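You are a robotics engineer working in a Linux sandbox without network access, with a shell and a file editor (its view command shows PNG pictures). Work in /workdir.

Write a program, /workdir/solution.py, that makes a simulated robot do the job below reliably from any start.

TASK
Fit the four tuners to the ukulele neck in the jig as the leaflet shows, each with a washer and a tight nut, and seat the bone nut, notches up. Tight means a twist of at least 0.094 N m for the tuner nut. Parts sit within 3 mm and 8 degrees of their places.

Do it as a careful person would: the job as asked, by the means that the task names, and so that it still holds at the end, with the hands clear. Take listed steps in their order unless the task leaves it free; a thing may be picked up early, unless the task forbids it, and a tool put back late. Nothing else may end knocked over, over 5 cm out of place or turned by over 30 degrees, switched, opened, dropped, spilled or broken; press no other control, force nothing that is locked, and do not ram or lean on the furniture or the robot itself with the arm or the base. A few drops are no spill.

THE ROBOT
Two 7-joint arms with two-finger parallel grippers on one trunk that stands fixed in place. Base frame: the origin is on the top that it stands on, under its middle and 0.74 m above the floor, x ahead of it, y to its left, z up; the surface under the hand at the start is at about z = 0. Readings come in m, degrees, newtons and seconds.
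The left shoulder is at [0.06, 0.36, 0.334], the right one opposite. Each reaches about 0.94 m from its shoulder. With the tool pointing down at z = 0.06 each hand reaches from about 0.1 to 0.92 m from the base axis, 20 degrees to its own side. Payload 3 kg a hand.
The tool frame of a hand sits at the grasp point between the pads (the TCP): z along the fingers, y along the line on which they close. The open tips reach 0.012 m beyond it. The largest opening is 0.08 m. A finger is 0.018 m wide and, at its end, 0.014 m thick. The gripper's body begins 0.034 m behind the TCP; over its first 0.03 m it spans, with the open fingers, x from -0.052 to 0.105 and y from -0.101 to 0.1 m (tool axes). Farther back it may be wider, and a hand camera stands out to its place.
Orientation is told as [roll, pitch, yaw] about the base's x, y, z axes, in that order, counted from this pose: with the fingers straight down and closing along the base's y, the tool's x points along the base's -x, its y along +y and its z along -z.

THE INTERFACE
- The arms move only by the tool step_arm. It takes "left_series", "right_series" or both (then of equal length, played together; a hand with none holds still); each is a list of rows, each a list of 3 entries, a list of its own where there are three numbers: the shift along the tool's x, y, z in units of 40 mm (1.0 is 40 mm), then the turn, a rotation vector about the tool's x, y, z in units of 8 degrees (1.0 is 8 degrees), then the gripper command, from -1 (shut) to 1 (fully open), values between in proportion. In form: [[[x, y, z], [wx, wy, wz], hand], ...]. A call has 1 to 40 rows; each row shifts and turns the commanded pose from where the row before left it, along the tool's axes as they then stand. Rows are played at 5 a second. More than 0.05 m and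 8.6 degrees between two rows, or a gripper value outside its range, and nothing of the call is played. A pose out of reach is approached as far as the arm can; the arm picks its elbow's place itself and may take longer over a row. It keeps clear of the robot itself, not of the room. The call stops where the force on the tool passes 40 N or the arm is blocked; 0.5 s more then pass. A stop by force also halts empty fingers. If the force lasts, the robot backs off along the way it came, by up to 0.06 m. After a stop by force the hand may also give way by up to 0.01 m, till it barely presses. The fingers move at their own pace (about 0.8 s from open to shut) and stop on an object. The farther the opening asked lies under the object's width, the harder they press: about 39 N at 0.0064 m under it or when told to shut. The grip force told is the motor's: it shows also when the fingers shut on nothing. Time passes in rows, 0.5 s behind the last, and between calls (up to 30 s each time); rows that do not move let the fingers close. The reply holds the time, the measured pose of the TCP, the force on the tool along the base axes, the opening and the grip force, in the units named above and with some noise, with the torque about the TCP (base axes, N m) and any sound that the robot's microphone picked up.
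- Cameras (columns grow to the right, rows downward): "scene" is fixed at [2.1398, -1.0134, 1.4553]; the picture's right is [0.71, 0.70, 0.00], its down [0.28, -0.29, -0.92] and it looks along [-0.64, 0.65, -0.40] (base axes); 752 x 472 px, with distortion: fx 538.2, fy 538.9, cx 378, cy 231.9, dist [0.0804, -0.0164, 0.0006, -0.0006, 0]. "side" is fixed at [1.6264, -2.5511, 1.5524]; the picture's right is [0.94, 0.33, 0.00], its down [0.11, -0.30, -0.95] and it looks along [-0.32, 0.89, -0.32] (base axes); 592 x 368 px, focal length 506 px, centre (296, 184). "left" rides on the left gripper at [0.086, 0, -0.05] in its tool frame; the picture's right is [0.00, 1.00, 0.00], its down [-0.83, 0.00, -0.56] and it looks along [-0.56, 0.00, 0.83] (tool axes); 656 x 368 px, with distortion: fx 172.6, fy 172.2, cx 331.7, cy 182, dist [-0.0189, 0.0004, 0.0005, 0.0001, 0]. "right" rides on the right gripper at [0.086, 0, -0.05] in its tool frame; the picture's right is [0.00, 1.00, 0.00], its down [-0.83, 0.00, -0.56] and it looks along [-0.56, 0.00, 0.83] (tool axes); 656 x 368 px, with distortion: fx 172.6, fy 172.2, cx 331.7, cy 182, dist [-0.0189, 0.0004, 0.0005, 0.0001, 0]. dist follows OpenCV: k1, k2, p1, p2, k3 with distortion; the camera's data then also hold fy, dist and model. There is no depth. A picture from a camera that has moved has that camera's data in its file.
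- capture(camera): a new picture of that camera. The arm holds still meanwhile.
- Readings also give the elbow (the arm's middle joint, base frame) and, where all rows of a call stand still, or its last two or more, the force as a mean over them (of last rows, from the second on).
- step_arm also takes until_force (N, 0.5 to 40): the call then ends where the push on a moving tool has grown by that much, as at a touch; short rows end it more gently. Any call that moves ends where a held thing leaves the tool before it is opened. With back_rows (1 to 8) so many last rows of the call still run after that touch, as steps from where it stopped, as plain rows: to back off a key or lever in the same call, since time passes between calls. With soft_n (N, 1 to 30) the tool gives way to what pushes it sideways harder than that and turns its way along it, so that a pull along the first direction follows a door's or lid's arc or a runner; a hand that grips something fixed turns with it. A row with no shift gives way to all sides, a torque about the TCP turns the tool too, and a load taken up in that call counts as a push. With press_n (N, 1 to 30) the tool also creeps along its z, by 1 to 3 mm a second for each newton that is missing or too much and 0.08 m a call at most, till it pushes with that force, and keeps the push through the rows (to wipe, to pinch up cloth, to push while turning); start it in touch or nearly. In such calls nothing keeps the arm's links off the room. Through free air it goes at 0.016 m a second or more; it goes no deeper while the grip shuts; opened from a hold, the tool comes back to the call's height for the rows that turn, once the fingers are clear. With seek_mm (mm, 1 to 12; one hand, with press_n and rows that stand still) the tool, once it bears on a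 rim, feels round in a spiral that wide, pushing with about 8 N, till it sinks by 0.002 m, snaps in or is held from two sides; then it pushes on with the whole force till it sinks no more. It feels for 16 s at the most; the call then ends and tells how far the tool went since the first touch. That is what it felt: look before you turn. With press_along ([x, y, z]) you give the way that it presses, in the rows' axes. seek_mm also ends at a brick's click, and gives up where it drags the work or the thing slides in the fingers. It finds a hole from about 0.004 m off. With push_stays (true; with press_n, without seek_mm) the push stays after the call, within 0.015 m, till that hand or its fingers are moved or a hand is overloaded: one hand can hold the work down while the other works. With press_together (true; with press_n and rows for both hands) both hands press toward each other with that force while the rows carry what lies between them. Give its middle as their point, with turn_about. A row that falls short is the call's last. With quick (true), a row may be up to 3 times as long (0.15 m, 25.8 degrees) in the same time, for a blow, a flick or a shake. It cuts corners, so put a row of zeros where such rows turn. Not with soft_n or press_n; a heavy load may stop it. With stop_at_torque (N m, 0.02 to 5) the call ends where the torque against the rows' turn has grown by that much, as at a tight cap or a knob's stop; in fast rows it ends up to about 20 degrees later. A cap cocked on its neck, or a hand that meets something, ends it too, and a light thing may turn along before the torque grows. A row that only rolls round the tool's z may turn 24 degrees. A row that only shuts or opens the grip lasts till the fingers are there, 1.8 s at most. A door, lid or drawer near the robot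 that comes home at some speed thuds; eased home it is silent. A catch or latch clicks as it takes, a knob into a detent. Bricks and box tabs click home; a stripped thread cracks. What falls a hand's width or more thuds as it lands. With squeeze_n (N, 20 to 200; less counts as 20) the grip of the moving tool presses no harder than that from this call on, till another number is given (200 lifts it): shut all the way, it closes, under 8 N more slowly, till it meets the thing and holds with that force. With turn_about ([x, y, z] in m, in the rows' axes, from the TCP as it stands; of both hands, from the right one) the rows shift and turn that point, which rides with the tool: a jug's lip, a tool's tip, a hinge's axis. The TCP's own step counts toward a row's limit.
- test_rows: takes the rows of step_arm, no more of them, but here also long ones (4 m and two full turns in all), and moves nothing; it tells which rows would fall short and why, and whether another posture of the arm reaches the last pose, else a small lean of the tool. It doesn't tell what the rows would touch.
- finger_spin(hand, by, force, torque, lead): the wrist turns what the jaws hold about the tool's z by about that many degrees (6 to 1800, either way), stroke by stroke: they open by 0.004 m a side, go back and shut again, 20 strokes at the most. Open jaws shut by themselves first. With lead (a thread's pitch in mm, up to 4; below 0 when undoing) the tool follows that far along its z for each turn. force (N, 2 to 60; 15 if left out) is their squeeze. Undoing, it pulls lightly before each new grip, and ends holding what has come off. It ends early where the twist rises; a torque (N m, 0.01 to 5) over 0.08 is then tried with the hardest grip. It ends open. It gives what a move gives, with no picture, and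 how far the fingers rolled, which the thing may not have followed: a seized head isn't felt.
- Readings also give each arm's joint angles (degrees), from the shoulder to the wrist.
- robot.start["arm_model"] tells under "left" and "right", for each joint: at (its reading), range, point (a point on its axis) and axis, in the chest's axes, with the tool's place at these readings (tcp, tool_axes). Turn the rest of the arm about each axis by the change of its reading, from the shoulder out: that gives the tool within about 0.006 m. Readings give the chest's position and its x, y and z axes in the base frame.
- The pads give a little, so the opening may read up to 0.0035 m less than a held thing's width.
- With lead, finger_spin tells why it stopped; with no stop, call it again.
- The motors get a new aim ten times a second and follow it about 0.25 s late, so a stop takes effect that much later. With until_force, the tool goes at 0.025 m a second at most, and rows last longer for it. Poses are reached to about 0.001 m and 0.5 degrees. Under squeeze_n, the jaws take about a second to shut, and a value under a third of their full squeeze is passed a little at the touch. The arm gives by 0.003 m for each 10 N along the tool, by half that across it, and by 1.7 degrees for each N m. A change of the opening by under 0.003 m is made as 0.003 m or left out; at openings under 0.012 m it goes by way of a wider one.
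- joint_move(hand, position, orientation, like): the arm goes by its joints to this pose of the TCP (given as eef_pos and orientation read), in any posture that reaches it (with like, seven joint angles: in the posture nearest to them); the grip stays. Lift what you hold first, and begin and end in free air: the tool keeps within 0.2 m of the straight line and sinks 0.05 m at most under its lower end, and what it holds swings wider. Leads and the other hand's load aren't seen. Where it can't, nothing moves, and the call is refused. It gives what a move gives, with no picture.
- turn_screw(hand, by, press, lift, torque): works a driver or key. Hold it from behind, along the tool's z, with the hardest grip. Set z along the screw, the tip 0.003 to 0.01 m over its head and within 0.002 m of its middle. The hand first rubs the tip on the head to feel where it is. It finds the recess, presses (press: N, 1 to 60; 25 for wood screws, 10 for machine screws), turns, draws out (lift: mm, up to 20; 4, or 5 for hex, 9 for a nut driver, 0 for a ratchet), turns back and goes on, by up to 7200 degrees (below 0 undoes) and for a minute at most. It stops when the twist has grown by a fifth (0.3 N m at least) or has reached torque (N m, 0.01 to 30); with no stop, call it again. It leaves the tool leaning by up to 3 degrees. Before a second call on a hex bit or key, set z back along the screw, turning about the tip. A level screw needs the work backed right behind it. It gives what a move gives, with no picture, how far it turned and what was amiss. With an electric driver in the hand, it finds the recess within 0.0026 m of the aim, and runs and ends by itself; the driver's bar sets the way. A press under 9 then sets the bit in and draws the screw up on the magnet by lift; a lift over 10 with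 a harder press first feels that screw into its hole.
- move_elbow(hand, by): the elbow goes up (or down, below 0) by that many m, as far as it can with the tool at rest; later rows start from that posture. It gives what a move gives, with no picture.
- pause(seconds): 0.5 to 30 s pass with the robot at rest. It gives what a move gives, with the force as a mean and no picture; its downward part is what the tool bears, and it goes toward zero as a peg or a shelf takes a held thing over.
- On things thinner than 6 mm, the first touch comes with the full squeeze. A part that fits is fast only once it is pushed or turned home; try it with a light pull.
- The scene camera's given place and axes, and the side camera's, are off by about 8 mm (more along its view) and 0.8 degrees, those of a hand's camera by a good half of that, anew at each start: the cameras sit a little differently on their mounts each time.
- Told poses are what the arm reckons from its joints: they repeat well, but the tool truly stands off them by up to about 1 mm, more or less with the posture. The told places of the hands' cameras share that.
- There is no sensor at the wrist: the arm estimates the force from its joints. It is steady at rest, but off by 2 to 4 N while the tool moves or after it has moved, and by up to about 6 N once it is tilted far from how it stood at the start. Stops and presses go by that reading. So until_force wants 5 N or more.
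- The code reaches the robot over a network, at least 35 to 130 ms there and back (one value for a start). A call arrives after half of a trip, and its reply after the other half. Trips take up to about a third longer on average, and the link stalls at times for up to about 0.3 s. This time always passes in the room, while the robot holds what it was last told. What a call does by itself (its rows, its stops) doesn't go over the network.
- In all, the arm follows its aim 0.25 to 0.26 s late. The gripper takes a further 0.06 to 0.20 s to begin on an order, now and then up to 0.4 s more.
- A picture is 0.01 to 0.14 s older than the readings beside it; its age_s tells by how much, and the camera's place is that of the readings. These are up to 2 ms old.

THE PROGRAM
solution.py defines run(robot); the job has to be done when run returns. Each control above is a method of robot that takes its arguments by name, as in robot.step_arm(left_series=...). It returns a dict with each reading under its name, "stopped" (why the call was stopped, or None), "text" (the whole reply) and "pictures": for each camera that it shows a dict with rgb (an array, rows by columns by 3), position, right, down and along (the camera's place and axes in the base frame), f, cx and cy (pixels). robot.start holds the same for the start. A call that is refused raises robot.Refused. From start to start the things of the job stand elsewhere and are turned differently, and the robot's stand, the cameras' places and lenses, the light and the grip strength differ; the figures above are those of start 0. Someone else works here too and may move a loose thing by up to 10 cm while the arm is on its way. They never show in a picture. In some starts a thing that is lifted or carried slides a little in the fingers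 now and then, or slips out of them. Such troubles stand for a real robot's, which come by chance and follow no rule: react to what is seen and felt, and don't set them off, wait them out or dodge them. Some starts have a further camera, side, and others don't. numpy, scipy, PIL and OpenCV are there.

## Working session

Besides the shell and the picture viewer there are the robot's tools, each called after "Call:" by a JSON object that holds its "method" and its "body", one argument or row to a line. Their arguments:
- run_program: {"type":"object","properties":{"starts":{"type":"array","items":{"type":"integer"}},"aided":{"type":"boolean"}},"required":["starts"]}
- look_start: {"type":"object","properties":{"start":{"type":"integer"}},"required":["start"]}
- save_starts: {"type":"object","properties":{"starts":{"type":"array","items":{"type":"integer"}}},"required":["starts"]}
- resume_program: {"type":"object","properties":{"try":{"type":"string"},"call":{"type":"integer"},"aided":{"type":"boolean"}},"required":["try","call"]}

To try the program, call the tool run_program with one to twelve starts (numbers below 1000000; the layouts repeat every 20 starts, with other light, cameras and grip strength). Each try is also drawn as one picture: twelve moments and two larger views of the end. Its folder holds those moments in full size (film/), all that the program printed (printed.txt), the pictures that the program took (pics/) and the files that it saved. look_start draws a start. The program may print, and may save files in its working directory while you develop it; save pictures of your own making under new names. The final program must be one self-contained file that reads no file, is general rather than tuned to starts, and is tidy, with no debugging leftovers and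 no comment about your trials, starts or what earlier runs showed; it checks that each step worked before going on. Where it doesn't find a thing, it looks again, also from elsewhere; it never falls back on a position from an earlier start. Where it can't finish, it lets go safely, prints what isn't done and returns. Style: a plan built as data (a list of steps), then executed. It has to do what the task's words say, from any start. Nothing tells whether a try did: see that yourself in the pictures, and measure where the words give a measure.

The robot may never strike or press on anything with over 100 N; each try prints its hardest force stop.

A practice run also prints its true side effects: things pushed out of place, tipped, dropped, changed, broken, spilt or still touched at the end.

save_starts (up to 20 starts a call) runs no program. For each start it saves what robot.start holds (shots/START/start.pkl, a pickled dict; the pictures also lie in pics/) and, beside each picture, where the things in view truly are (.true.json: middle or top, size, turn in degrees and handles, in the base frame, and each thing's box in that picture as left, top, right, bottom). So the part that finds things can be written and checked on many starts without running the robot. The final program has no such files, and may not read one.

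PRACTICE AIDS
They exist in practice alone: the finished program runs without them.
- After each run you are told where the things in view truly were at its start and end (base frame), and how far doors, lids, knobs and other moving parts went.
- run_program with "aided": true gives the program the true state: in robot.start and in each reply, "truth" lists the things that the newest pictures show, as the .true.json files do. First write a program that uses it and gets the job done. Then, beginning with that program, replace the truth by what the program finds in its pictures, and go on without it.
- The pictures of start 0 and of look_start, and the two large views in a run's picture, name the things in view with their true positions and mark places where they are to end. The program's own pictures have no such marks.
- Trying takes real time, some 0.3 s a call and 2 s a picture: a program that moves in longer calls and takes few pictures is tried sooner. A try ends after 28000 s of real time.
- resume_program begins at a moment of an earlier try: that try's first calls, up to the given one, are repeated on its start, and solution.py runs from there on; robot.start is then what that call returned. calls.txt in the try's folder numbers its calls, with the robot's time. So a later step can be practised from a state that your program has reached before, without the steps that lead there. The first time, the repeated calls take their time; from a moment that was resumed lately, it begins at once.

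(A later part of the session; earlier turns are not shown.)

Call:
{"method": "run_program", "body": {
  "starts": [2,4,5,7,8,9,11,13,14,16,17,18],
  "aided": true
}}

```text
start 2: the program ran to its end; ended at 1537 s after 769 calls; force stops 0; side effects: none; picture: runs/037_start2/film.png
truly, at the start (base frame, m): ukulele tuner middle [0.312, -0.352, 0.025], turned -72.0 degrees; ukulele tuner middle [0.315, -0.267, 0.026], turned -58.0 degrees; ukulele tuner middle [0.488, -0.266, 0.032], turned -85.0 degrees; ukulele tuner middle [0.493, -0.391, 0.011], turned -35.0 degrees; ukulele neck middle [0.59, 0.012, 0.038], turned 90.0 degrees; brass tuner washer middle [0.425, 0.268, 0.019], turned 90.0 degrees; brass tuner washer middle [0.425, 0.314, 0.019], turned 90.0 degrees; brass tuner washer middle [0.379, 0.268, 0.019], turned 90.0 degrees; brass tuner washer middle [0.379, 0.314, 0.019], turned 90.0 degrees; white bone nut middle [0.606, 0.26, 0.015], turned -130.0 degrees; tuner nut middle [0.438, 0.333, 0.013], turned 110.0 degrees; tuner nut middle [0.615, 0.366, 0.013], turned -132.0 degrees; tuner nut middle [0.411, 0.402, 0.003], turned 47.0 degrees; tuner nut middle [0.324, 0.329, 0.003], turned -85.0 degrees; maple neck jig middle [0.425, 0.01, 0.033], turned 90.0 degrees; ukulele board middle [0.495, 0.01, 0.024], turned 90.0 degrees
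truly, at the end (base frame, m): ukulele tuner middle [0.459, -0.115, 0.069], turned 88.0 degrees; ukulele tuner middle [0.459, -0.161, 0.069], turned 88.0 degrees; ukulele tuner middle [0.394, -0.114, 0.069], turned 88.0 degrees; ukulele tuner middle [0.394, -0.161, 0.069], turned 89.0 degrees; ukulele neck middle [0.427, 0.013, 0.05], turned 90.0 degrees; brass tuner washer middle [0.408, -0.117, 0.073], turned 75.0 degrees; brass tuner washer middle [0.446, -0.162, 0.073], turned 69.0 degrees; brass tuner washer middle [0.446, -0.116, 0.073], turned 23.0 degrees; brass tuner washer middle [0.408, -0.162, 0.073], turned 30.0 degrees; white bone nut middle [0.427, -0.077, 0.078], turned 90.0 degrees; tuner nut middle [0.408, -0.163, 0.077], turned 97.0 degrees; tuner nut middle [0.408, -0.117, 0.077], turned 154.0 degrees; tuner nut middle [0.446, -0.163, 0.077], turned -28.0 degrees; tuner nut middle [0.446, -0.117, 0.077], turned 152.0 degrees
truly, parts that move: brown carton left bottom flap turns from 90 (shut) to 0 (open) degrees: -1.1 at the start, -1.1 to -1.1 on the way, -1.1 at the end; brown carton right bottom flap turns from 90 (shut) to 0 (open) degrees: 1 at the start, 1 to 1 on the way, 1 at the end
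The tuners, washers, nuts and the bone nut are fitted.

start 4: the program ran to its end; ended at 1700 s after 861 calls; force stops 0; side effects: none; picture: runs/037_start4/film.png
truly, at the start (base frame, m): ukulele tuner middle [0.29, -0.362, 0.032], turned 158.0 degrees; ukulele tuner middle [0.441, -0.446, 0.022], turned 108.0 degrees; ukulele tuner middle [0.382, -0.333, 0.032], turned 141.0 degrees; ukulele tuner middle [0.379, -0.423, 0.025], turned 153.0 degrees; ukulele neck middle [0.514, -0.081, 0.038], turned 83.0 degrees; brass tuner washer middle [0.375, 0.218, 0.019], turned 90.0 degrees; brass tuner washer middle [0.375, 0.264, 0.019], turned 90.0 degrees; white bone nut middle [0.455, 0.324, 0.013], turned -150.0 degrees; tuner nut middle [0.492, 0.236, 0.013], turned -26.0 degrees; ukulele board middle [0.445, -0.04, 0.024], turned 90.0 degrees; maple neck jig middle [0.375, -0.04, 0.033], turned 90.0 degrees
truly, at the end (base frame, m): ukulele tuner middle [0.406, -0.212, 0.069], turned 87.0 degrees; ukulele tuner middle [0.406, -0.166, 0.069], turned 87.0 degrees; ukulele tuner middle [0.341, -0.165, 0.069], turned 87.0 degrees; ukulele tuner middle [0.341, -0.211, 0.069], turned 87.0 degrees; ukulele neck middle [0.376, -0.038, 0.05], turned 89.0 degrees; brass tuner washer middle [0.355, -0.167, 0.073], turned 51.0 degrees; brass tuner washer middle [0.354, -0.213, 0.073], turned 50.0 degrees; brass tuner washer middle [0.392, -0.167, 0.073], turned 9.0 degrees; brass tuner washer middle [0.392, -0.213, 0.073], turned 49.0 degrees; white bone nut middle [0.375, -0.128, 0.078], turned 90.0 degrees; tuner nut middle [0.392, -0.213, 0.077], turned -147.0 degrees; tuner nut middle [0.354, -0.213, 0.077], turned -177.0 degrees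; tuner nut middle [0.393, -0.167, 0.077], turned 91.0 degrees; tuner nut middle [0.355, -0.167, 0.077], turned -118.0 degrees
truly, parts that move: brown carton left bottom flap turns from 90 (shut) to 0 (open) degrees: -1.1 at the start, -1.1 to -1.1 on the way, -1.1 at the end; brown carton right bottom flap turns from 90 (shut) to 0 (open) degrees: 1 at the start, 1 to 1 on the way, 1 at the end
put in tuner 1: the right arm was stopped on its way
screw on and tighten nut 1: the left arm was stopped on its way
screw on and tighten nut 4: the left arm was stopped on its way
The tuners, washers, nuts and the bone nut are fitted.

start 5: the program ran to its end; ended at 1707 s after 863 calls; force stops 0; side effects: none; picture: runs/037_start5/film.png
truly, at the start (base frame, m): ukulele tuner middle [0.528, -0.471, 0.026], turned -40.0 degrees; ukulele tuner middle [0.325, -0.391, 0.028], turned 128.0 degrees; ukulele tuner middle [0.396, -0.479, 0.022], turned 64.0 degrees; ukulele tuner middle [0.578, -0.387, 0.032], turned -71.0 degrees; ukulele neck middle [0.633, -0.074, 0.023], turned 96.0 degrees; brass tuner washer middle [0.425, 0.168, 0.019], turned 90.0 degrees; brass tuner washer middle [0.425, 0.214, 0.019], turned 90.0 degrees; brass tuner washer middle [0.379, 0.168, 0.019], turned 90.0 degrees; brass tuner washer middle [0.379, 0.214, 0.019], turned 90.0 degrees; white bone nut middle [0.411, 0.305, 0.005], turned -135.0 degrees; tuner nut middle [0.483, 0.162, 0.013], turned 154.0 degrees; tuner nut middle [0.45, 0.255, 0.013], turned -135.0 degrees; tuner nut middle [0.529, 0.262, 0.013], turned -48.0 degrees; tuner nut middle [0.314, 0.214, 0.003], turned 2.0 degrees; maple neck jig middle [0.425, -0.09, 0.033], turned 90.0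 degrees; ukulele board middle [0.495, -0.09, 0.024], turned 90.0 degrees
truly, at the end (base frame, m): ukulele tuner middle [0.457, -0.217, 0.069], turned 87.0 degrees; ukulele tuner middle [0.457, -0.263, 0.069], turned 87.0 degrees; ukulele tuner middle [0.393, -0.262, 0.069], turned 89.0 degrees; ukulele tuner middle [0.393, -0.216, 0.069], turned 87.0 degrees; ukulele neck middle [0.426, -0.089, 0.05], turned 89.0 degrees; brass tuner washer middle [0.406, -0.218, 0.073], turned 67.0 degrees; brass tuner washer middle [0.405, -0.264, 0.073], turned 36.0 degrees; brass tuner washer middle [0.443, -0.218, 0.073], turned 13.0 degrees; brass tuner washer middle [0.443, -0.264, 0.073], turned 52.0 degrees; white bone nut middle [0.424, -0.18, 0.078], turned 90.0 degrees; tuner nut middle [0.406, -0.218, 0.077], turned 30.0 degrees; tuner nut middle [0.406, -0.264, 0.077], turned 125.0 degrees; tuner nut middle [0.444, -0.264, 0.077], turned -176.0 degrees; tuner nut middle [0.444, -0.218, 0.077], turned 31.0 degrees
truly, parts that move: brown carton left bottom flap turns from 90 (shut) to 0 (open) degrees: -1.1 at the start, -1.1 to -1.1 on the way, -1.1 at the end; brown carton right bottom flap turns from 90 (shut) to 0 (open) degrees: 1 at the start, 1 to 1 on the way, 1 at the end
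lower the neck over the posts: the left arm was stopped on its way
put on washer 2: the washer is not seen in its place
screw on and tighten nut 2: the left arm was stopped on its way
The tuners, washers, nuts and the bone nut are fitted.

start 7: the program ran to its end; ended at 1804 s after 864 calls; force stops 0; side effects: none; picture: runs/037_start7/film.png
truly, at the start (base frame, m): ukulele tuner middle [0.567, -0.347, 0.032], turned 8.0 degrees; ukulele tuner middle [0.332, -0.34, 0.032], turned -82.0 degrees; ukulele tuner middle [0.427, -0.367, 0.026], turned 140.0 degrees; ukulele tuner middle [0.352, -0.239, 0.032], turned 42.0 degrees; ukulele neck middle [0.608, 0.048, 0.023], turned 108.0 degrees; brass tuner washer middle [0.425, 0.268, 0.019], turned 90.0 degrees; brass tuner washer middle [0.425, 0.314, 0.019], turned 90.0 degrees; brass tuner washer middle [0.379, 0.268, 0.019], turned 90.0 degrees; brass tuner washer middle [0.379, 0.314, 0.019], turned 90.0 degrees; white bone nut middle [0.365, 0.354, 0.015], turned -31.0 degrees; tuner nut middle [0.406, 0.354, 0.013], turned -65.0 degrees; tuner nut middle [0.324, 0.376, 0.003], turned -51.0 degrees; tuner nut middle [0.325, 0.279, 0.003], turned 138.0 degrees; tuner nut middle [0.505, 0.342, 0.013], turned -178.0 degrees; maple neck jig middle [0.425, 0.01, 0.033], turned 90.0 degrees; ukulele board middle [0.495, 0.01, 0.024], turned 90.0 degrees
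truly, at the end (base frame, m): ukulele tuner middle [0.457, -0.117, 0.069], turned 87.0 degrees; ukulele tuner middle [0.457, -0.163, 0.069], turned 87.0 degrees; ukulele tuner middle [0.393, -0.162, 0.069], turned 87.0 degrees; ukulele tuner middle [0.393, -0.116, 0.069], turned 89.0 degrees; ukulele neck middle [0.426, 0.012, 0.05], turned 90.0 degrees; brass tuner washer middle [0.406, -0.118, 0.073], turned 60.0 degrees; brass tuner washer middle [0.444, -0.118, 0.073], turned 50.0 degrees; brass tuner washer middle [0.406, -0.164, 0.073], turned 18.0 degrees; brass tuner washer middle [0.444, -0.164, 0.073], turned 33.0 degrees; white bone nut middle [0.427, -0.079, 0.078], turned -90.0 degrees; tuner nut middle [0.444, -0.164, 0.077], turned -164.0 degrees; tuner nut middle [0.406, -0.164, 0.077], turned -145.0 degrees; tuner nut middle [0.444, -0.118, 0.077], turned 156.0 degrees; tuner nut middle [0.406, -0.118, 0.077], turned 98.0 degrees
truly, parts that move: brown carton left bottom flap turns from 90 (shut) to 0 (open) degrees: -1.1 at the start, -1.1 to -1.1 on the way, -1.1 at the end; brown carton right bottom flap turns from 90 (shut) to 0 (open) degrees: 1 at the start, 1 to 1 on the way, 1 at the end
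screw on and tighten nut 2: the jaws met something on their way down
seat the bone nut: the bone nut is not seen in its place
seat the bone nut: the bone nut is not seen in its place
The tuners, washers, nuts and the bone nut are fitted.

start 8: the program ran to its end; ended at 1877 s after 809 calls; force stops 0; side effects: none; picture: runs/037_start8/film.png
truly, at the start (base frame, m): ukulele tuner middle [0.243, -0.321, 0.012], turned -129.0 degrees; ukulele tuner middle [0.404, -0.294, 0.032], turned 75.0 degrees; ukulele tuner middle [0.51, -0.319, 0.032], turned -32.0 degrees; ukulele tuner middle [0.402, -0.426, 0.022], turned -51.0 degrees; ukulele neck middle [0.54, -0.038, 0.038], turned 90.0 degrees; tuner nut middle [0.447, 0.249, 0.013], turned -174.0 degrees; tuner nut middle [0.517, 0.272, 0.013], turned 179.0 degrees; tuner nut middle [0.583, 0.319, 0.013], turned 40.0 degrees; ukulele board middle [0.445, -0.04, 0.024], turned 90.0 degrees; maple neck jig middle [0.375, -0.04, 0.033], turned 90.0 degrees
truly, at the end (base frame, m): ukulele tuner middle [0.405, -0.212, 0.069], turned 87.0 degrees; ukulele tuner middle [0.406, -0.166, 0.069], turned 87.0 degrees; ukulele tuner middle [0.341, -0.164, 0.069], turned 87.0 degrees; ukulele tuner middle [0.341, -0.21, 0.069], turned 87.0 degrees; ukulele neck middle [0.376, -0.037, 0.05], turned 89.0 degrees; brass tuner washer middle [0.354, -0.212, 0.073], turned 48.0 degrees; brass tuner washer middle [0.392, -0.213, 0.073], turned 49.0 degrees; brass tuner washer middle [0.355, -0.166, 0.073], turned 63.0 degrees; brass tuner washer middle [0.392, -0.167, 0.073], turned 92.0 degrees; white bone nut middle [0.374, -0.127, 0.078], turned -91.0 degrees; tuner nut middle [0.354,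 -0.213, 0.077], turned 111.0 degrees; tuner nut middle [0.354, -0.167, 0.077], turned 83.0 degrees; tuner nut middle [0.392, -0.167, 0.077], turned -35.0 degrees; tuner nut middle [0.392, -0.213, 0.077], turned -28.0 degrees
truly, parts that move: brown carton left bottom flap turns from 90 (shut) to 0 (open) degrees: -1.1 at the start, -1.1 to -1.1 on the way, -1.1 at the end; brown carton right bottom flap turns from 90 (shut) to 0 (open) degrees: 1 at the start, 1 to 1 on the way, 1 at the end
lower the neck over the posts: the jaws met something on their way down
The tuners, washers, nuts and the bone nut are fitted.

start 9: the program ran to its end; ended at 515 s after 418 calls; force stops 0; side effects: none; picture: runs/037_start9/film.png
truly, at the start (base frame, m): ukulele tuner middle [0.603, -0.347, 0.032], turned 127.0 degrees; ukulele tuner middle [0.497, -0.444, 0.012], turned -59.0 degrees; ukulele tuner middle [0.375, -0.45, 0.022], turned -86.0 degrees; ukulele tuner middle [0.5, -0.28, 0.032], turned 79.0 degrees; ukulele neck middle [0.59, -0.038, 0.038], turned 90.0 degrees; brass tuner washer middle [0.425, 0.218, 0.019], turned 90.0 degrees; brass tuner washer middle [0.425, 0.264, 0.019], turned 90.0 degrees; brass tuner washer middle [0.379, 0.218, 0.019], turned 90.0 degrees; brass tuner washer middle [0.379, 0.264, 0.019], turned 90.0 degrees; white bone nut middle [0.608, 0.204, 0.015], turned 167.0 degrees; tuner nut middle [0.413, 0.271, 0.013], turned 148.0 degrees; tuner nut middle [0.464, 0.302, 0.013], turned 50.0 degrees; tuner nut middle [0.631, 0.312, 0.013], turned -111.0 degrees; tuner nut middle [0.382, 0.353, 0.003], turned 38.0 degrees; maple neck jig middle [0.425, -0.04, 0.033], turned 90.0 degrees; ukulele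 board middle [0.495, -0.04, 0.024], turned 90.0 degrees
truly, at the end (base frame, m): ukulele tuner middle [0.457, -0.166, 0.069], turned 89.0 degrees; ukulele tuner middle [0.458, -0.211, 0.069], turned 91.0 degrees; ukulele tuner middle [0.393, -0.211, 0.069], turned 89.0 degrees; ukulele tuner middle [0.393, -0.165, 0.069], turned 89.0 degrees; ukulele neck middle [0.515, -0.04, 0.039], turned 97.0 degrees; brass tuner washer middle [0.425, 0.218, 0.019], turned 90.0 degrees; brass tuner washer middle [0.425, 0.264, 0.019], turned 90.0 degrees; brass tuner washer middle [0.379, 0.218, 0.019], turned 90.0 degrees; brass tuner washer middle [0.379, 0.264, 0.019], turned 90.0 degrees; white bone nut middle [0.608, 0.204, 0.015], turned 167.0 degrees; tuner nut middle [0.413, 0.271, 0.013], turned 148.0 degrees; tuner nut middle [0.464, 0.302, 0.013], turned 50.0 degrees; tuner nut middle [0.631, 0.312, 0.013], turned -111.0 degrees; tuner nut middle [0.382, 0.353, 0.003], turned 38.0 degrees
truly, parts that move: brown carton left bottom flap turns from 90 (shut) to 0 (open) degrees: -1.1 at the start, -1.1 to -1.1 on the way, -1.1 at the end; brown carton right bottom flap turns from 90 (shut) to 0 (open) degrees: 1 at the start, 1 to 1 on the way, 1 at the end
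put in tuner 3: the right arm was stopped on its way
lower the neck over the posts: the left arm was stopped on its way
lower the neck over the posts: the jig and the neck were not both found
lower the neck over the posts: the neck is not where it was
lower the neck over the posts: the jig and the neck were not both found
lower the neck over the posts: the neck is not where it was
lower the neck over the posts: the jig and the neck were not both found
Not done: lower the neck over the posts; put on washer 1; put on washer 2; put on washer 3; put on washer 4; screw on and tighten nut 1; screw on and tighten nut 2; screw on and tighten nut 3; screw on and tighten nut 4; seat the bone nut

start 11: the program ran to its end; ended at 1261 s after 794 calls; force stops 1, the hardest at 40 N; side effects: none; picture: runs/037_start11/film.png
truly, at the start (base frame, m): ukulele tuner middle [0.414, -0.236, 0.032], turned 2.0 degrees; ukulele tuner middle [0.348, -0.395, 0.022], turned -51.0 degrees; ukulele tuner middle [0.46, -0.372, 0.025], turned -39.0 degrees; ukulele tuner middle [0.458, -0.299, 0.032], turned -109.0 degrees; ukulele neck middle [0.54, 0.012, 0.038], turned 90.0 degrees; brass tuner washer middle [0.375, 0.268, 0.019], turned 90.0 degrees; brass tuner washer middle [0.375, 0.314, 0.019], turned 90.0 degrees; brass tuner washer middle [0.329, 0.268, 0.019], turned 90.0 degrees; brass tuner washer middle [0.329, 0.314, 0.019], turned 90.0 degrees; white bone nut middle [0.414, 0.341, 0.015], turned 180.0 degrees; tuner nut middle [0.362, 0.379, 0.003], turned 146.0 degrees; tuner nut middle [0.579, 0.297, 0.013], turned 81.0 degrees; tuner nut middle [0.489, 0.376, 0.007], turned 164.0 degrees; tuner nut middle [0.587, 0.341, 0.013], turned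 126.0 degrees; ukulele board middle [0.445, 0.01, 0.024], turned 90.0 degrees; maple neck jig middle [0.375, 0.01, 0.033], turned 90.0 degrees
truly, at the end (base frame, m): ukulele tuner middle [0.409, -0.115, 0.069], turned 90.0 degrees; ukulele tuner middle [0.409, -0.162, 0.069], turned 87.0 degrees; ukulele tuner middle [0.344, -0.161, 0.069], turned 88.0 degrees; ukulele tuner middle [0.344, -0.115, 0.069], turned 90.0 degrees; ukulele neck middle [0.377, 0.012, 0.05], turned 90.0 degrees; brass tuner washer middle [0.358, -0.117, 0.073], turned 44.0 degrees; brass tuner washer middle [0.396, -0.117, 0.073], turned 60.0 degrees; white bone nut middle [0.414, 0.341, 0.015], turned 180.0 degrees; tuner nut middle [0.413, 0.43, 0.003], turned -180.0 degrees; tuner nut middle [0.395, -0.163, 0.077], turned 155.0 degrees; tuner nut middle [0.489, 0.376, 0.007], turned 163.0 degrees; tuner nut middle [0.357, -0.163, 0.077], turned -84.0 degrees
truly, parts that move: brown carton left bottom flap turns from 90 (shut) to 0 (open) degrees: -1.1 at the start, -1.1 to -1.1 on the way, -1.1 at the end; brown carton right bottom flap turns from 90 (shut) to 0 (open) degrees: 1 at the start, 1 to 1 on the way, 1 at the end; brown carton front bottom flap turns from 90 (shut) to 0 (open) degrees: 0.2 at the start, 0.2 to 0.2 on the way, 0.2 at the end
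put in tuner 2: the right arm was stopped on its way
screw on and tighten nut 1: the left arm was stopped on its way
screw on and tighten nut 2: the left arm was stopped on its way
screw on and tighten nut 3: the jaws met something on their way down
screw on and tighten nut 3: no free place to look from
screw on and tighten nut 3: no free place to look from
screw on and tighten nut 3: no free place to look from
screw on and tighten nut 3: no free place to look from
screw on and tighten nut 3: no free place to look from
Not done: screw on and tighten nut 3; screw on and tighten nut 4; seat the bone nut

start 13: the program ran to its end; ended at 1779 s after 840 calls; force stops 0; side effects: none; picture: runs/037_start13/film.png
truly, at the start (base frame, m): ukulele tuner middle [0.625, -0.275, 0.032], turned 93.0 degrees; ukulele tuner middle [0.56, -0.351, 0.032], turned -3.0 degrees; ukulele tuner middle [0.507, -0.425, 0.025], turned 158.0 degrees; ukulele tuner middle [0.451, -0.336, 0.032], turned -73.0 degrees; ukulele neck middle [0.59, -0.038, 0.038], turned 90.0 degrees; brass tuner washer middle [0.425, 0.218, 0.019], turned 90.0 degrees; brass tuner washer middle [0.425, 0.264, 0.019], turned 90.0 degrees; brass tuner washer middle [0.379, 0.218, 0.019], turned 90.0 degrees; brass tuner washer middle [0.379, 0.264, 0.019], turned 90.0 degrees; white bone nut middle [0.485, 0.322, 0.014], turned -4.0 degrees; tuner nut middle [0.322, 0.235, 0.003], turned 131.0 degrees; tuner nut middle [0.647, 0.256, 0.013], turned -26.0 degrees; tuner nut middle [0.349, 0.283, 0.013], turned 160.0 degrees; tuner nut middle [0.605, 0.331, 0.003], turned 149.0 degrees; maple neck jig middle [0.425, -0.04, 0.033], turned 90.0 degrees; ukulele board middle [0.495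, -0.04, 0.024], turned 90.0 degrees
truly, at the end (base frame, m): ukulele tuner middle [0.457, -0.211, 0.069], turned 88.0 degrees; ukulele tuner middle [0.457, -0.165, 0.069], turned 87.0 degrees; ukulele tuner middle [0.393, -0.21, 0.069], turned 88.0 degrees; ukulele tuner middle [0.393, -0.164, 0.069], turned 87.0 degrees; ukulele neck middle [0.426, -0.036, 0.05], turned 90.0 degrees; brass tuner washer middle [0.444, -0.165, 0.073], turned 66.0 degrees; brass tuner washer middle [0.407, -0.212, 0.073], turned 64.0 degrees; brass tuner washer middle [0.407, -0.166, 0.073], turned 76.0 degrees; brass tuner washer middle [0.444, -0.211, 0.073], turned 51.0 degrees; white bone nut middle [0.427, -0.126, 0.078], turned -90.0 degrees; tuner nut middle [0.444, -0.166, 0.077], turned -28.0 degrees; tuner nut middle [0.406, -0.212, 0.077], turned -86.0 degrees; tuner nut middle [0.444, -0.212, 0.077], turned 97.0 degrees; tuner nut middle [0.406, -0.166, 0.077], turned 94.0 degrees
truly, parts that move: brown carton left bottom flap turns from 90 (shut) to 0 (open) degrees: -1.1 at the start, -1.1 to -1.1 on the way, -1.1 at the end; brown carton right bottom flap turns from 90 (shut) to 0 (open) degrees: 1 at the start, 1 to 1 on the way, 1 at the end
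seat the bone nut: the part does not go into its place
The tuners, washers, nuts and the bone nut are fitted.

start 14: the program ran to its end; ended at 142 s after 64 calls; force stops 0; side effects: none; picture: runs/037_start14/film.png
truly, at the start (base frame, m): ukulele tuner middle [0.49, -0.39, 0.007], turned 88.0 degrees; ukulele tuner middle [0.454, -0.235, 0.032], turned -74.0 degrees; ukulele tuner middle [0.564, -0.314, 0.032], turned -116.0 degrees; ukulele tuner middle [0.38, -0.328, 0.032], turned 118.0 degrees; ukulele neck middle [0.59, 0.012, 0.038], turned 90.0 degrees; brass tuner washer middle [0.425, 0.268, 0.019], turned 90.0 degrees; brass tuner washer middle [0.425, 0.314, 0.019], turned 90.0 degrees; brass tuner washer middle [0.379, 0.268, 0.019], turned 90.0 degrees; brass tuner washer middle [0.379, 0.314, 0.019], turned 90.0 degrees; white bone nut middle [0.583, 0.336, 0.015], turned -87.0 degrees; tuner nut middle [0.496, 0.379, 0.003], turned -171.0 degrees; tuner nut middle [0.595, 0.368, 0.013], turned 123.0 degrees; ukulele board middle [0.495, 0.01, 0.024], turned 90.0 degrees; maple neck jig middle [0.425, 0.01, 0.033], turned 90.0 degrees; ukulele leaflet middle [0.215, 0.036, 0.133], turned 88.0 degrees
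truly, at the end (base frame, m): ukulele tuner middle [0.49, -0.39, 0.007], turned 88.0 degrees; ukulele tuner middle [0.454, -0.235, 0.032], turned -74.0 degrees; ukulele tuner middle [0.564, -0.314, 0.032], turned -116.0 degrees; ukulele tuner middle [0.38, -0.328, 0.032], turned 118.0 degrees; ukulele neck middle [0.59, 0.012, 0.038], turned 90.0 degrees; brass tuner washer middle [0.425, 0.268, 0.019], turned 90.0 degrees; brass tuner washer middle [0.425, 0.314, 0.019], turned 90.0 degrees; brass tuner washer middle [0.379, 0.268, 0.019], turned 90.0 degrees; brass tuner washer middle [0.379, 0.314, 0.019], turned 90.0 degrees; white bone nut middle [0.583, 0.336, 0.015], turned -87.0 degrees; tuner nut middle [0.496, 0.379, 0.003], turned -171.0 degrees; tuner nut middle [0.595, 0.368, 0.013], turned 123.0 degrees
find the jig and the neck: the jig and the neck were not both found
find the jig and the neck: the jig and the neck were not both found
find the jig and the neck: the jig and the neck were not both found
find the jig and the neck: the jig and the neck were not both found
find the jig and the neck: the jig and the neck were not both found
find the jig and the neck: the jig and the neck were not both found
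Not done: find the jig and the neck; calibrate the left camera; find the small parts; calibrate the right camera; find the tuners; put in tuner 1; put in tuner 2; put in tuner 3; put in tuner 4; make room for the neck; lower the neck over the posts; put on washer 1; put on washer 2; put on washer 3; put on washer 4; screw on and tighten nut 1; screw on and tighten nut 2; screw on and tighten nut 3; screw on and tighten nut 4; seat the bone nut

start 16: the program ran to its end; ended at 2740 s after 2472 calls; force stops 0; side effects: none; picture: runs/037_start16/film.png
truly, at the start (base frame, m): ukulele tuner middle [0.468, -0.252, 0.032], turned -12.0 degrees; ukulele tuner middle [0.347, -0.377, 0.022], turned 148.0 degrees; ukulele tuner middle [0.4, -0.237, 0.032], turned 119.0 degrees; ukulele tuner middle [0.478, -0.396, 0.012], turned -110.0 degrees; ukulele neck middle [0.572, -0.092, 0.04], turned -91.0 degrees; brass tuner washer middle [0.425, 0.268, 0.019], turned 90.0 degrees; brass tuner washer middle [0.425, 0.314, 0.019], turned 90.0 degrees; brass tuner washer middle [0.379, 0.268, 0.019], turned 90.0 degrees; brass tuner washer middle [0.379, 0.314, 0.019], turned 90.0 degrees; white bone nut middle [0.623, 0.323, 0.015], turned 2.0 degrees; tuner nut middle [0.64, 0.258, 0.013], turned -5.0 degrees; tuner nut middle [0.394, 0.301, 0.013], turned -13.0 degrees; tuner nut middle [0.518, 0.335, 0.013], turned 131.0 degrees; tuner nut middle [0.45, 0.295, 0.013], turned 161.0 degrees; maple neck jig middle [0.425, 0.01, 0.033], turned 90.0 degrees; ukulele board middle [0.495, 0.01, 0.024], turned 90.0 degrees
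truly, at the end (base frame, m): ukulele tuner middle [0.458, -0.115, 0.069], turned 90.0 degrees; ukulele tuner middle [0.457, -0.161, 0.069], turned 90.0 degrees; ukulele tuner middle [0.393, -0.115, 0.069], turned 90.0 degrees; ukulele tuner middle [0.393, -0.161, 0.069], turned 89.0 degrees; ukulele neck middle [0.426, 0.013, 0.05], turned 90.0 degrees; brass tuner washer middle [0.425, 0.314, 0.019], turned 90.0 degrees; brass tuner washer middle [0.407, -0.163, 0.073], turned 52.0 degrees; white bone nut middle [0.623, 0.323, 0.015], turned 2.0 degrees; tuner nut middle [0.64, 0.258, 0.013], turned -5.0 degrees; tuner nut middle [0.394, 0.301, 0.013], turned -13.0 degrees; tuner nut middle [0.518, 0.335, 0.013], turned 131.0 degrees; tuner nut middle [0.45, 0.295, 0.013], turned 161.0 degrees
put on washer 3: the jaws met something on their way down
put on washer 3: the washer is not seen in its place
put on washer 3: the washer is not seen in its place
put on washer 3: the washer is not seen in its place
put on washer 4: no loose washer was found
put on washer 4: no loose washer was found
put on washer 4: no loose washer was found
put on washer 4: no loose washer was found
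put on washer 4: no loose washer was found
put on washer 4: no loose washer was found
Not done: put on washer 4; screw on and tighten nut 1; screw on and tighten nut 2; screw on and tighten nut 3; screw on and tighten nut 4; seat the bone nut

start 17: the program ran to its end; ended at 1797 s after 1534 calls; force stops 0; side effects: none; picture: runs/037_start17/film.png
truly, at the start (base frame, m): ukulele tuner middle [0.445, -0.205, 0.032], turned 154.0 degrees; ukulele tuner middle [0.36, -0.286, 0.012], turned -65.0 degrees; ukulele tuner middle [0.575, -0.142, 0.032], turned -169.0 degrees; ukulele tuner middle [0.338, -0.195, 0.032], turned 165.0 degrees; ukulele neck middle [0.605, 0.178, 0.038], turned 92.0 degrees; brass tuner washer middle [0.425, 0.368, 0.019], turned 90.0 degrees; brass tuner washer middle [0.425, 0.414, 0.019], turned 90.0 degrees; brass tuner washer middle [0.379, 0.368, 0.019], turned 90.0 degrees; brass tuner washer middle [0.379, 0.414, 0.019], turned 90.0 degrees; white bone nut middle [0.659, 0.472, 0.003], turned 10.0 degrees; tuner nut middle [0.318, 0.437, 0.003], turned -25.0 degrees; tuner nut middle [0.52, 0.484, 0.003], turned -33.0 degrees; tuner nut middle [0.425, 0.426, 0.013], turned -161.0 degrees; tuner nut middle [0.49, 0.376, 0.013], turned -115.0 degrees; ukulele board middle [0.495, 0.11, 0.024], turned 90.0 degrees; maple neck jig middle [0.425, 0.11, 0.033], turned 90.0 degrees
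truly, at the end (base frame, m): ukulele tuner middle [0.458, -0.016, 0.069], turned 90.0 degrees; ukulele tuner middle [0.458, -0.062, 0.069], turned 90.0 degrees; ukulele tuner middle [0.394, -0.062, 0.069], turned 90.0 degrees; ukulele tuner middle [0.393, -0.016, 0.069], turned 90.0 degrees; ukulele neck middle [0.426, 0.112, 0.05], turned 90.0 degrees; brass tuner washer middle [0.492, 0.355, 0.018], turned 160.0 degrees; white bone nut middle [0.66, 0.472, 0.003], turned 12.0 degrees; tuner nut middle [0.318, 0.437, 0.003], turned -25.0 degrees; tuner nut middle [0.52, 0.484, 0.003], turned -33.0 degrees; tuner nut middle [0.421, 0.429, 0.013], turned -161.0 degrees; tuner nut middle [0.49, 0.376, 0.013], turned -115.0 degrees
truly, parts that move: brown carton right bottom flap turns from 90 (shut) to 0 (open) degrees: 1 at the start, 1 to 1 on the way, 1 at the end
put in tuner 1: the part does not go into its place
put in tuner 1: the right arm was stopped on its way
put in tuner 3: the part did not come up with the jaws
put on washer 4: the part did not come up with the jaws
put on washer 4: the left arm was stopped on its way
put on washer 4: no loose washer was found
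put on washer 4: no loose washer was found
put on washer 4: the left arm was stopped on its way
put on washer 4: no loose washer was found
Not done: put on washer 4; screw on and tighten nut 1; screw on and tighten nut 2; screw on and tighten nut 3; screw on and tighten nut 4; seat the bone nut

start 18: the program ran to its end; ended at 1890 s after 879 calls; force stops 0; side effects: none; picture: runs/037_start18/film.png
truly, at the start (base frame, m): ukulele tuner middle [0.461, -0.431, 0.022], turned 131.0 degrees; ukulele tuner middle [0.516, -0.27, 0.032], turned -89.0 degrees; ukulele tuner middle [0.547, -0.326, 0.032], turned 57.0 degrees; ukulele tuner middle [0.298, -0.442, 0.022], turned 93.0 degrees; ukulele neck middle [0.54, -0.038, 0.038], turned 90.0 degrees; white bone nut middle [0.495, 0.315, 0.015], turned 52.0 degrees; tuner nut middle [0.563, 0.285, 0.013], turned -42.0 degrees; tuner nut middle [0.393, 0.311, 0.013], turned 134.0 degrees; tuner nut middle [0.593, 0.233, 0.013], turned 16.0 degrees; maple neck jig middle [0.375, -0.04, 0.033], turned 90.0 degrees; ukulele board middle [0.445, -0.04, 0.024], turned 90.0 degrees
truly, at the end (base frame, m): ukulele tuner middle [0.409, -0.212, 0.069], turned 88.0 degrees; ukulele tuner middle [0.409, -0.166, 0.069], turned 87.0 degrees; ukulele tuner middle [0.344, -0.165, 0.069], turned 88.0 degrees; ukulele tuner middle [0.344, -0.211, 0.069], turned 88.0 degrees; ukulele neck middle [0.377, -0.038, 0.05], turned 90.0 degrees; brass tuner washer middle [0.358, -0.213, 0.073], turned 65.0 degrees; brass tuner washer middle [0.395, -0.167, 0.073], turned 53.0 degrees; brass tuner washer middle [0.395, -0.213, 0.073], turned 10.0 degrees; brass tuner washer middle [0.358, -0.167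, 0.073], turned 46.0 degrees; white bone nut middle [0.378, -0.128, 0.078], turned -90.0 degrees; tuner nut middle [0.395, -0.167, 0.077], turned -95.0 degrees; tuner nut middle [0.357, -0.213, 0.077], turned -125.0 degrees; tuner nut middle [0.396, -0.213, 0.077], turned 151.0 degrees; tuner nut middle [0.357, -0.167, 0.077], turned -32.0 degrees
truly, parts that move: brown carton left bottom flap turns from 90 (shut) to 0 (open) degrees: -1.1 at the start, -1.1 to -1.1 on the way, -1.1 at the end; brown carton right bottom flap turns from 90 (shut) to 0 (open) degrees: 1 at the start, 1 to 1 on the way, 1 at the end
lower the neck over the posts: the jaws met something on their way down
put on washer 2: the jaws met something on their way down
screw on and tighten nut 3: the jaws met something on their way down
The tuners, washers, nuts and the bone nut are fitted.
```

```bash
cd /workdir; wc -l src/*; ls runs | tail -15; cat dev.sh build.sh
```

```text
  120 src/10_geometry.py
  244 src/20_shapes.py
  260 src/30_vision.py
  210 src/40_find.py
  133 src/50_arm.py
  120 src/60_bench.py
  281 src/70_stock.py
  319 src/80_handling.py
  226 src/90_job.py
 1913 total
035_start6
035_start8
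036_start8
037_start11
037_start13
037_start14
037_start16
037_start17
037_start18
037_start2
037_start4
037_start5
037_start7
037_start8
037_start9
#!/bin/bash
cd /workdir; ./build.sh dev/dbg.py dev/trace.py
#!/bin/bash
cd /workdir; cat src/*.py "$@" > solution.py; python3 -m py_compile solution.py && wc -l solution.py; rm -rf __pycache__
```

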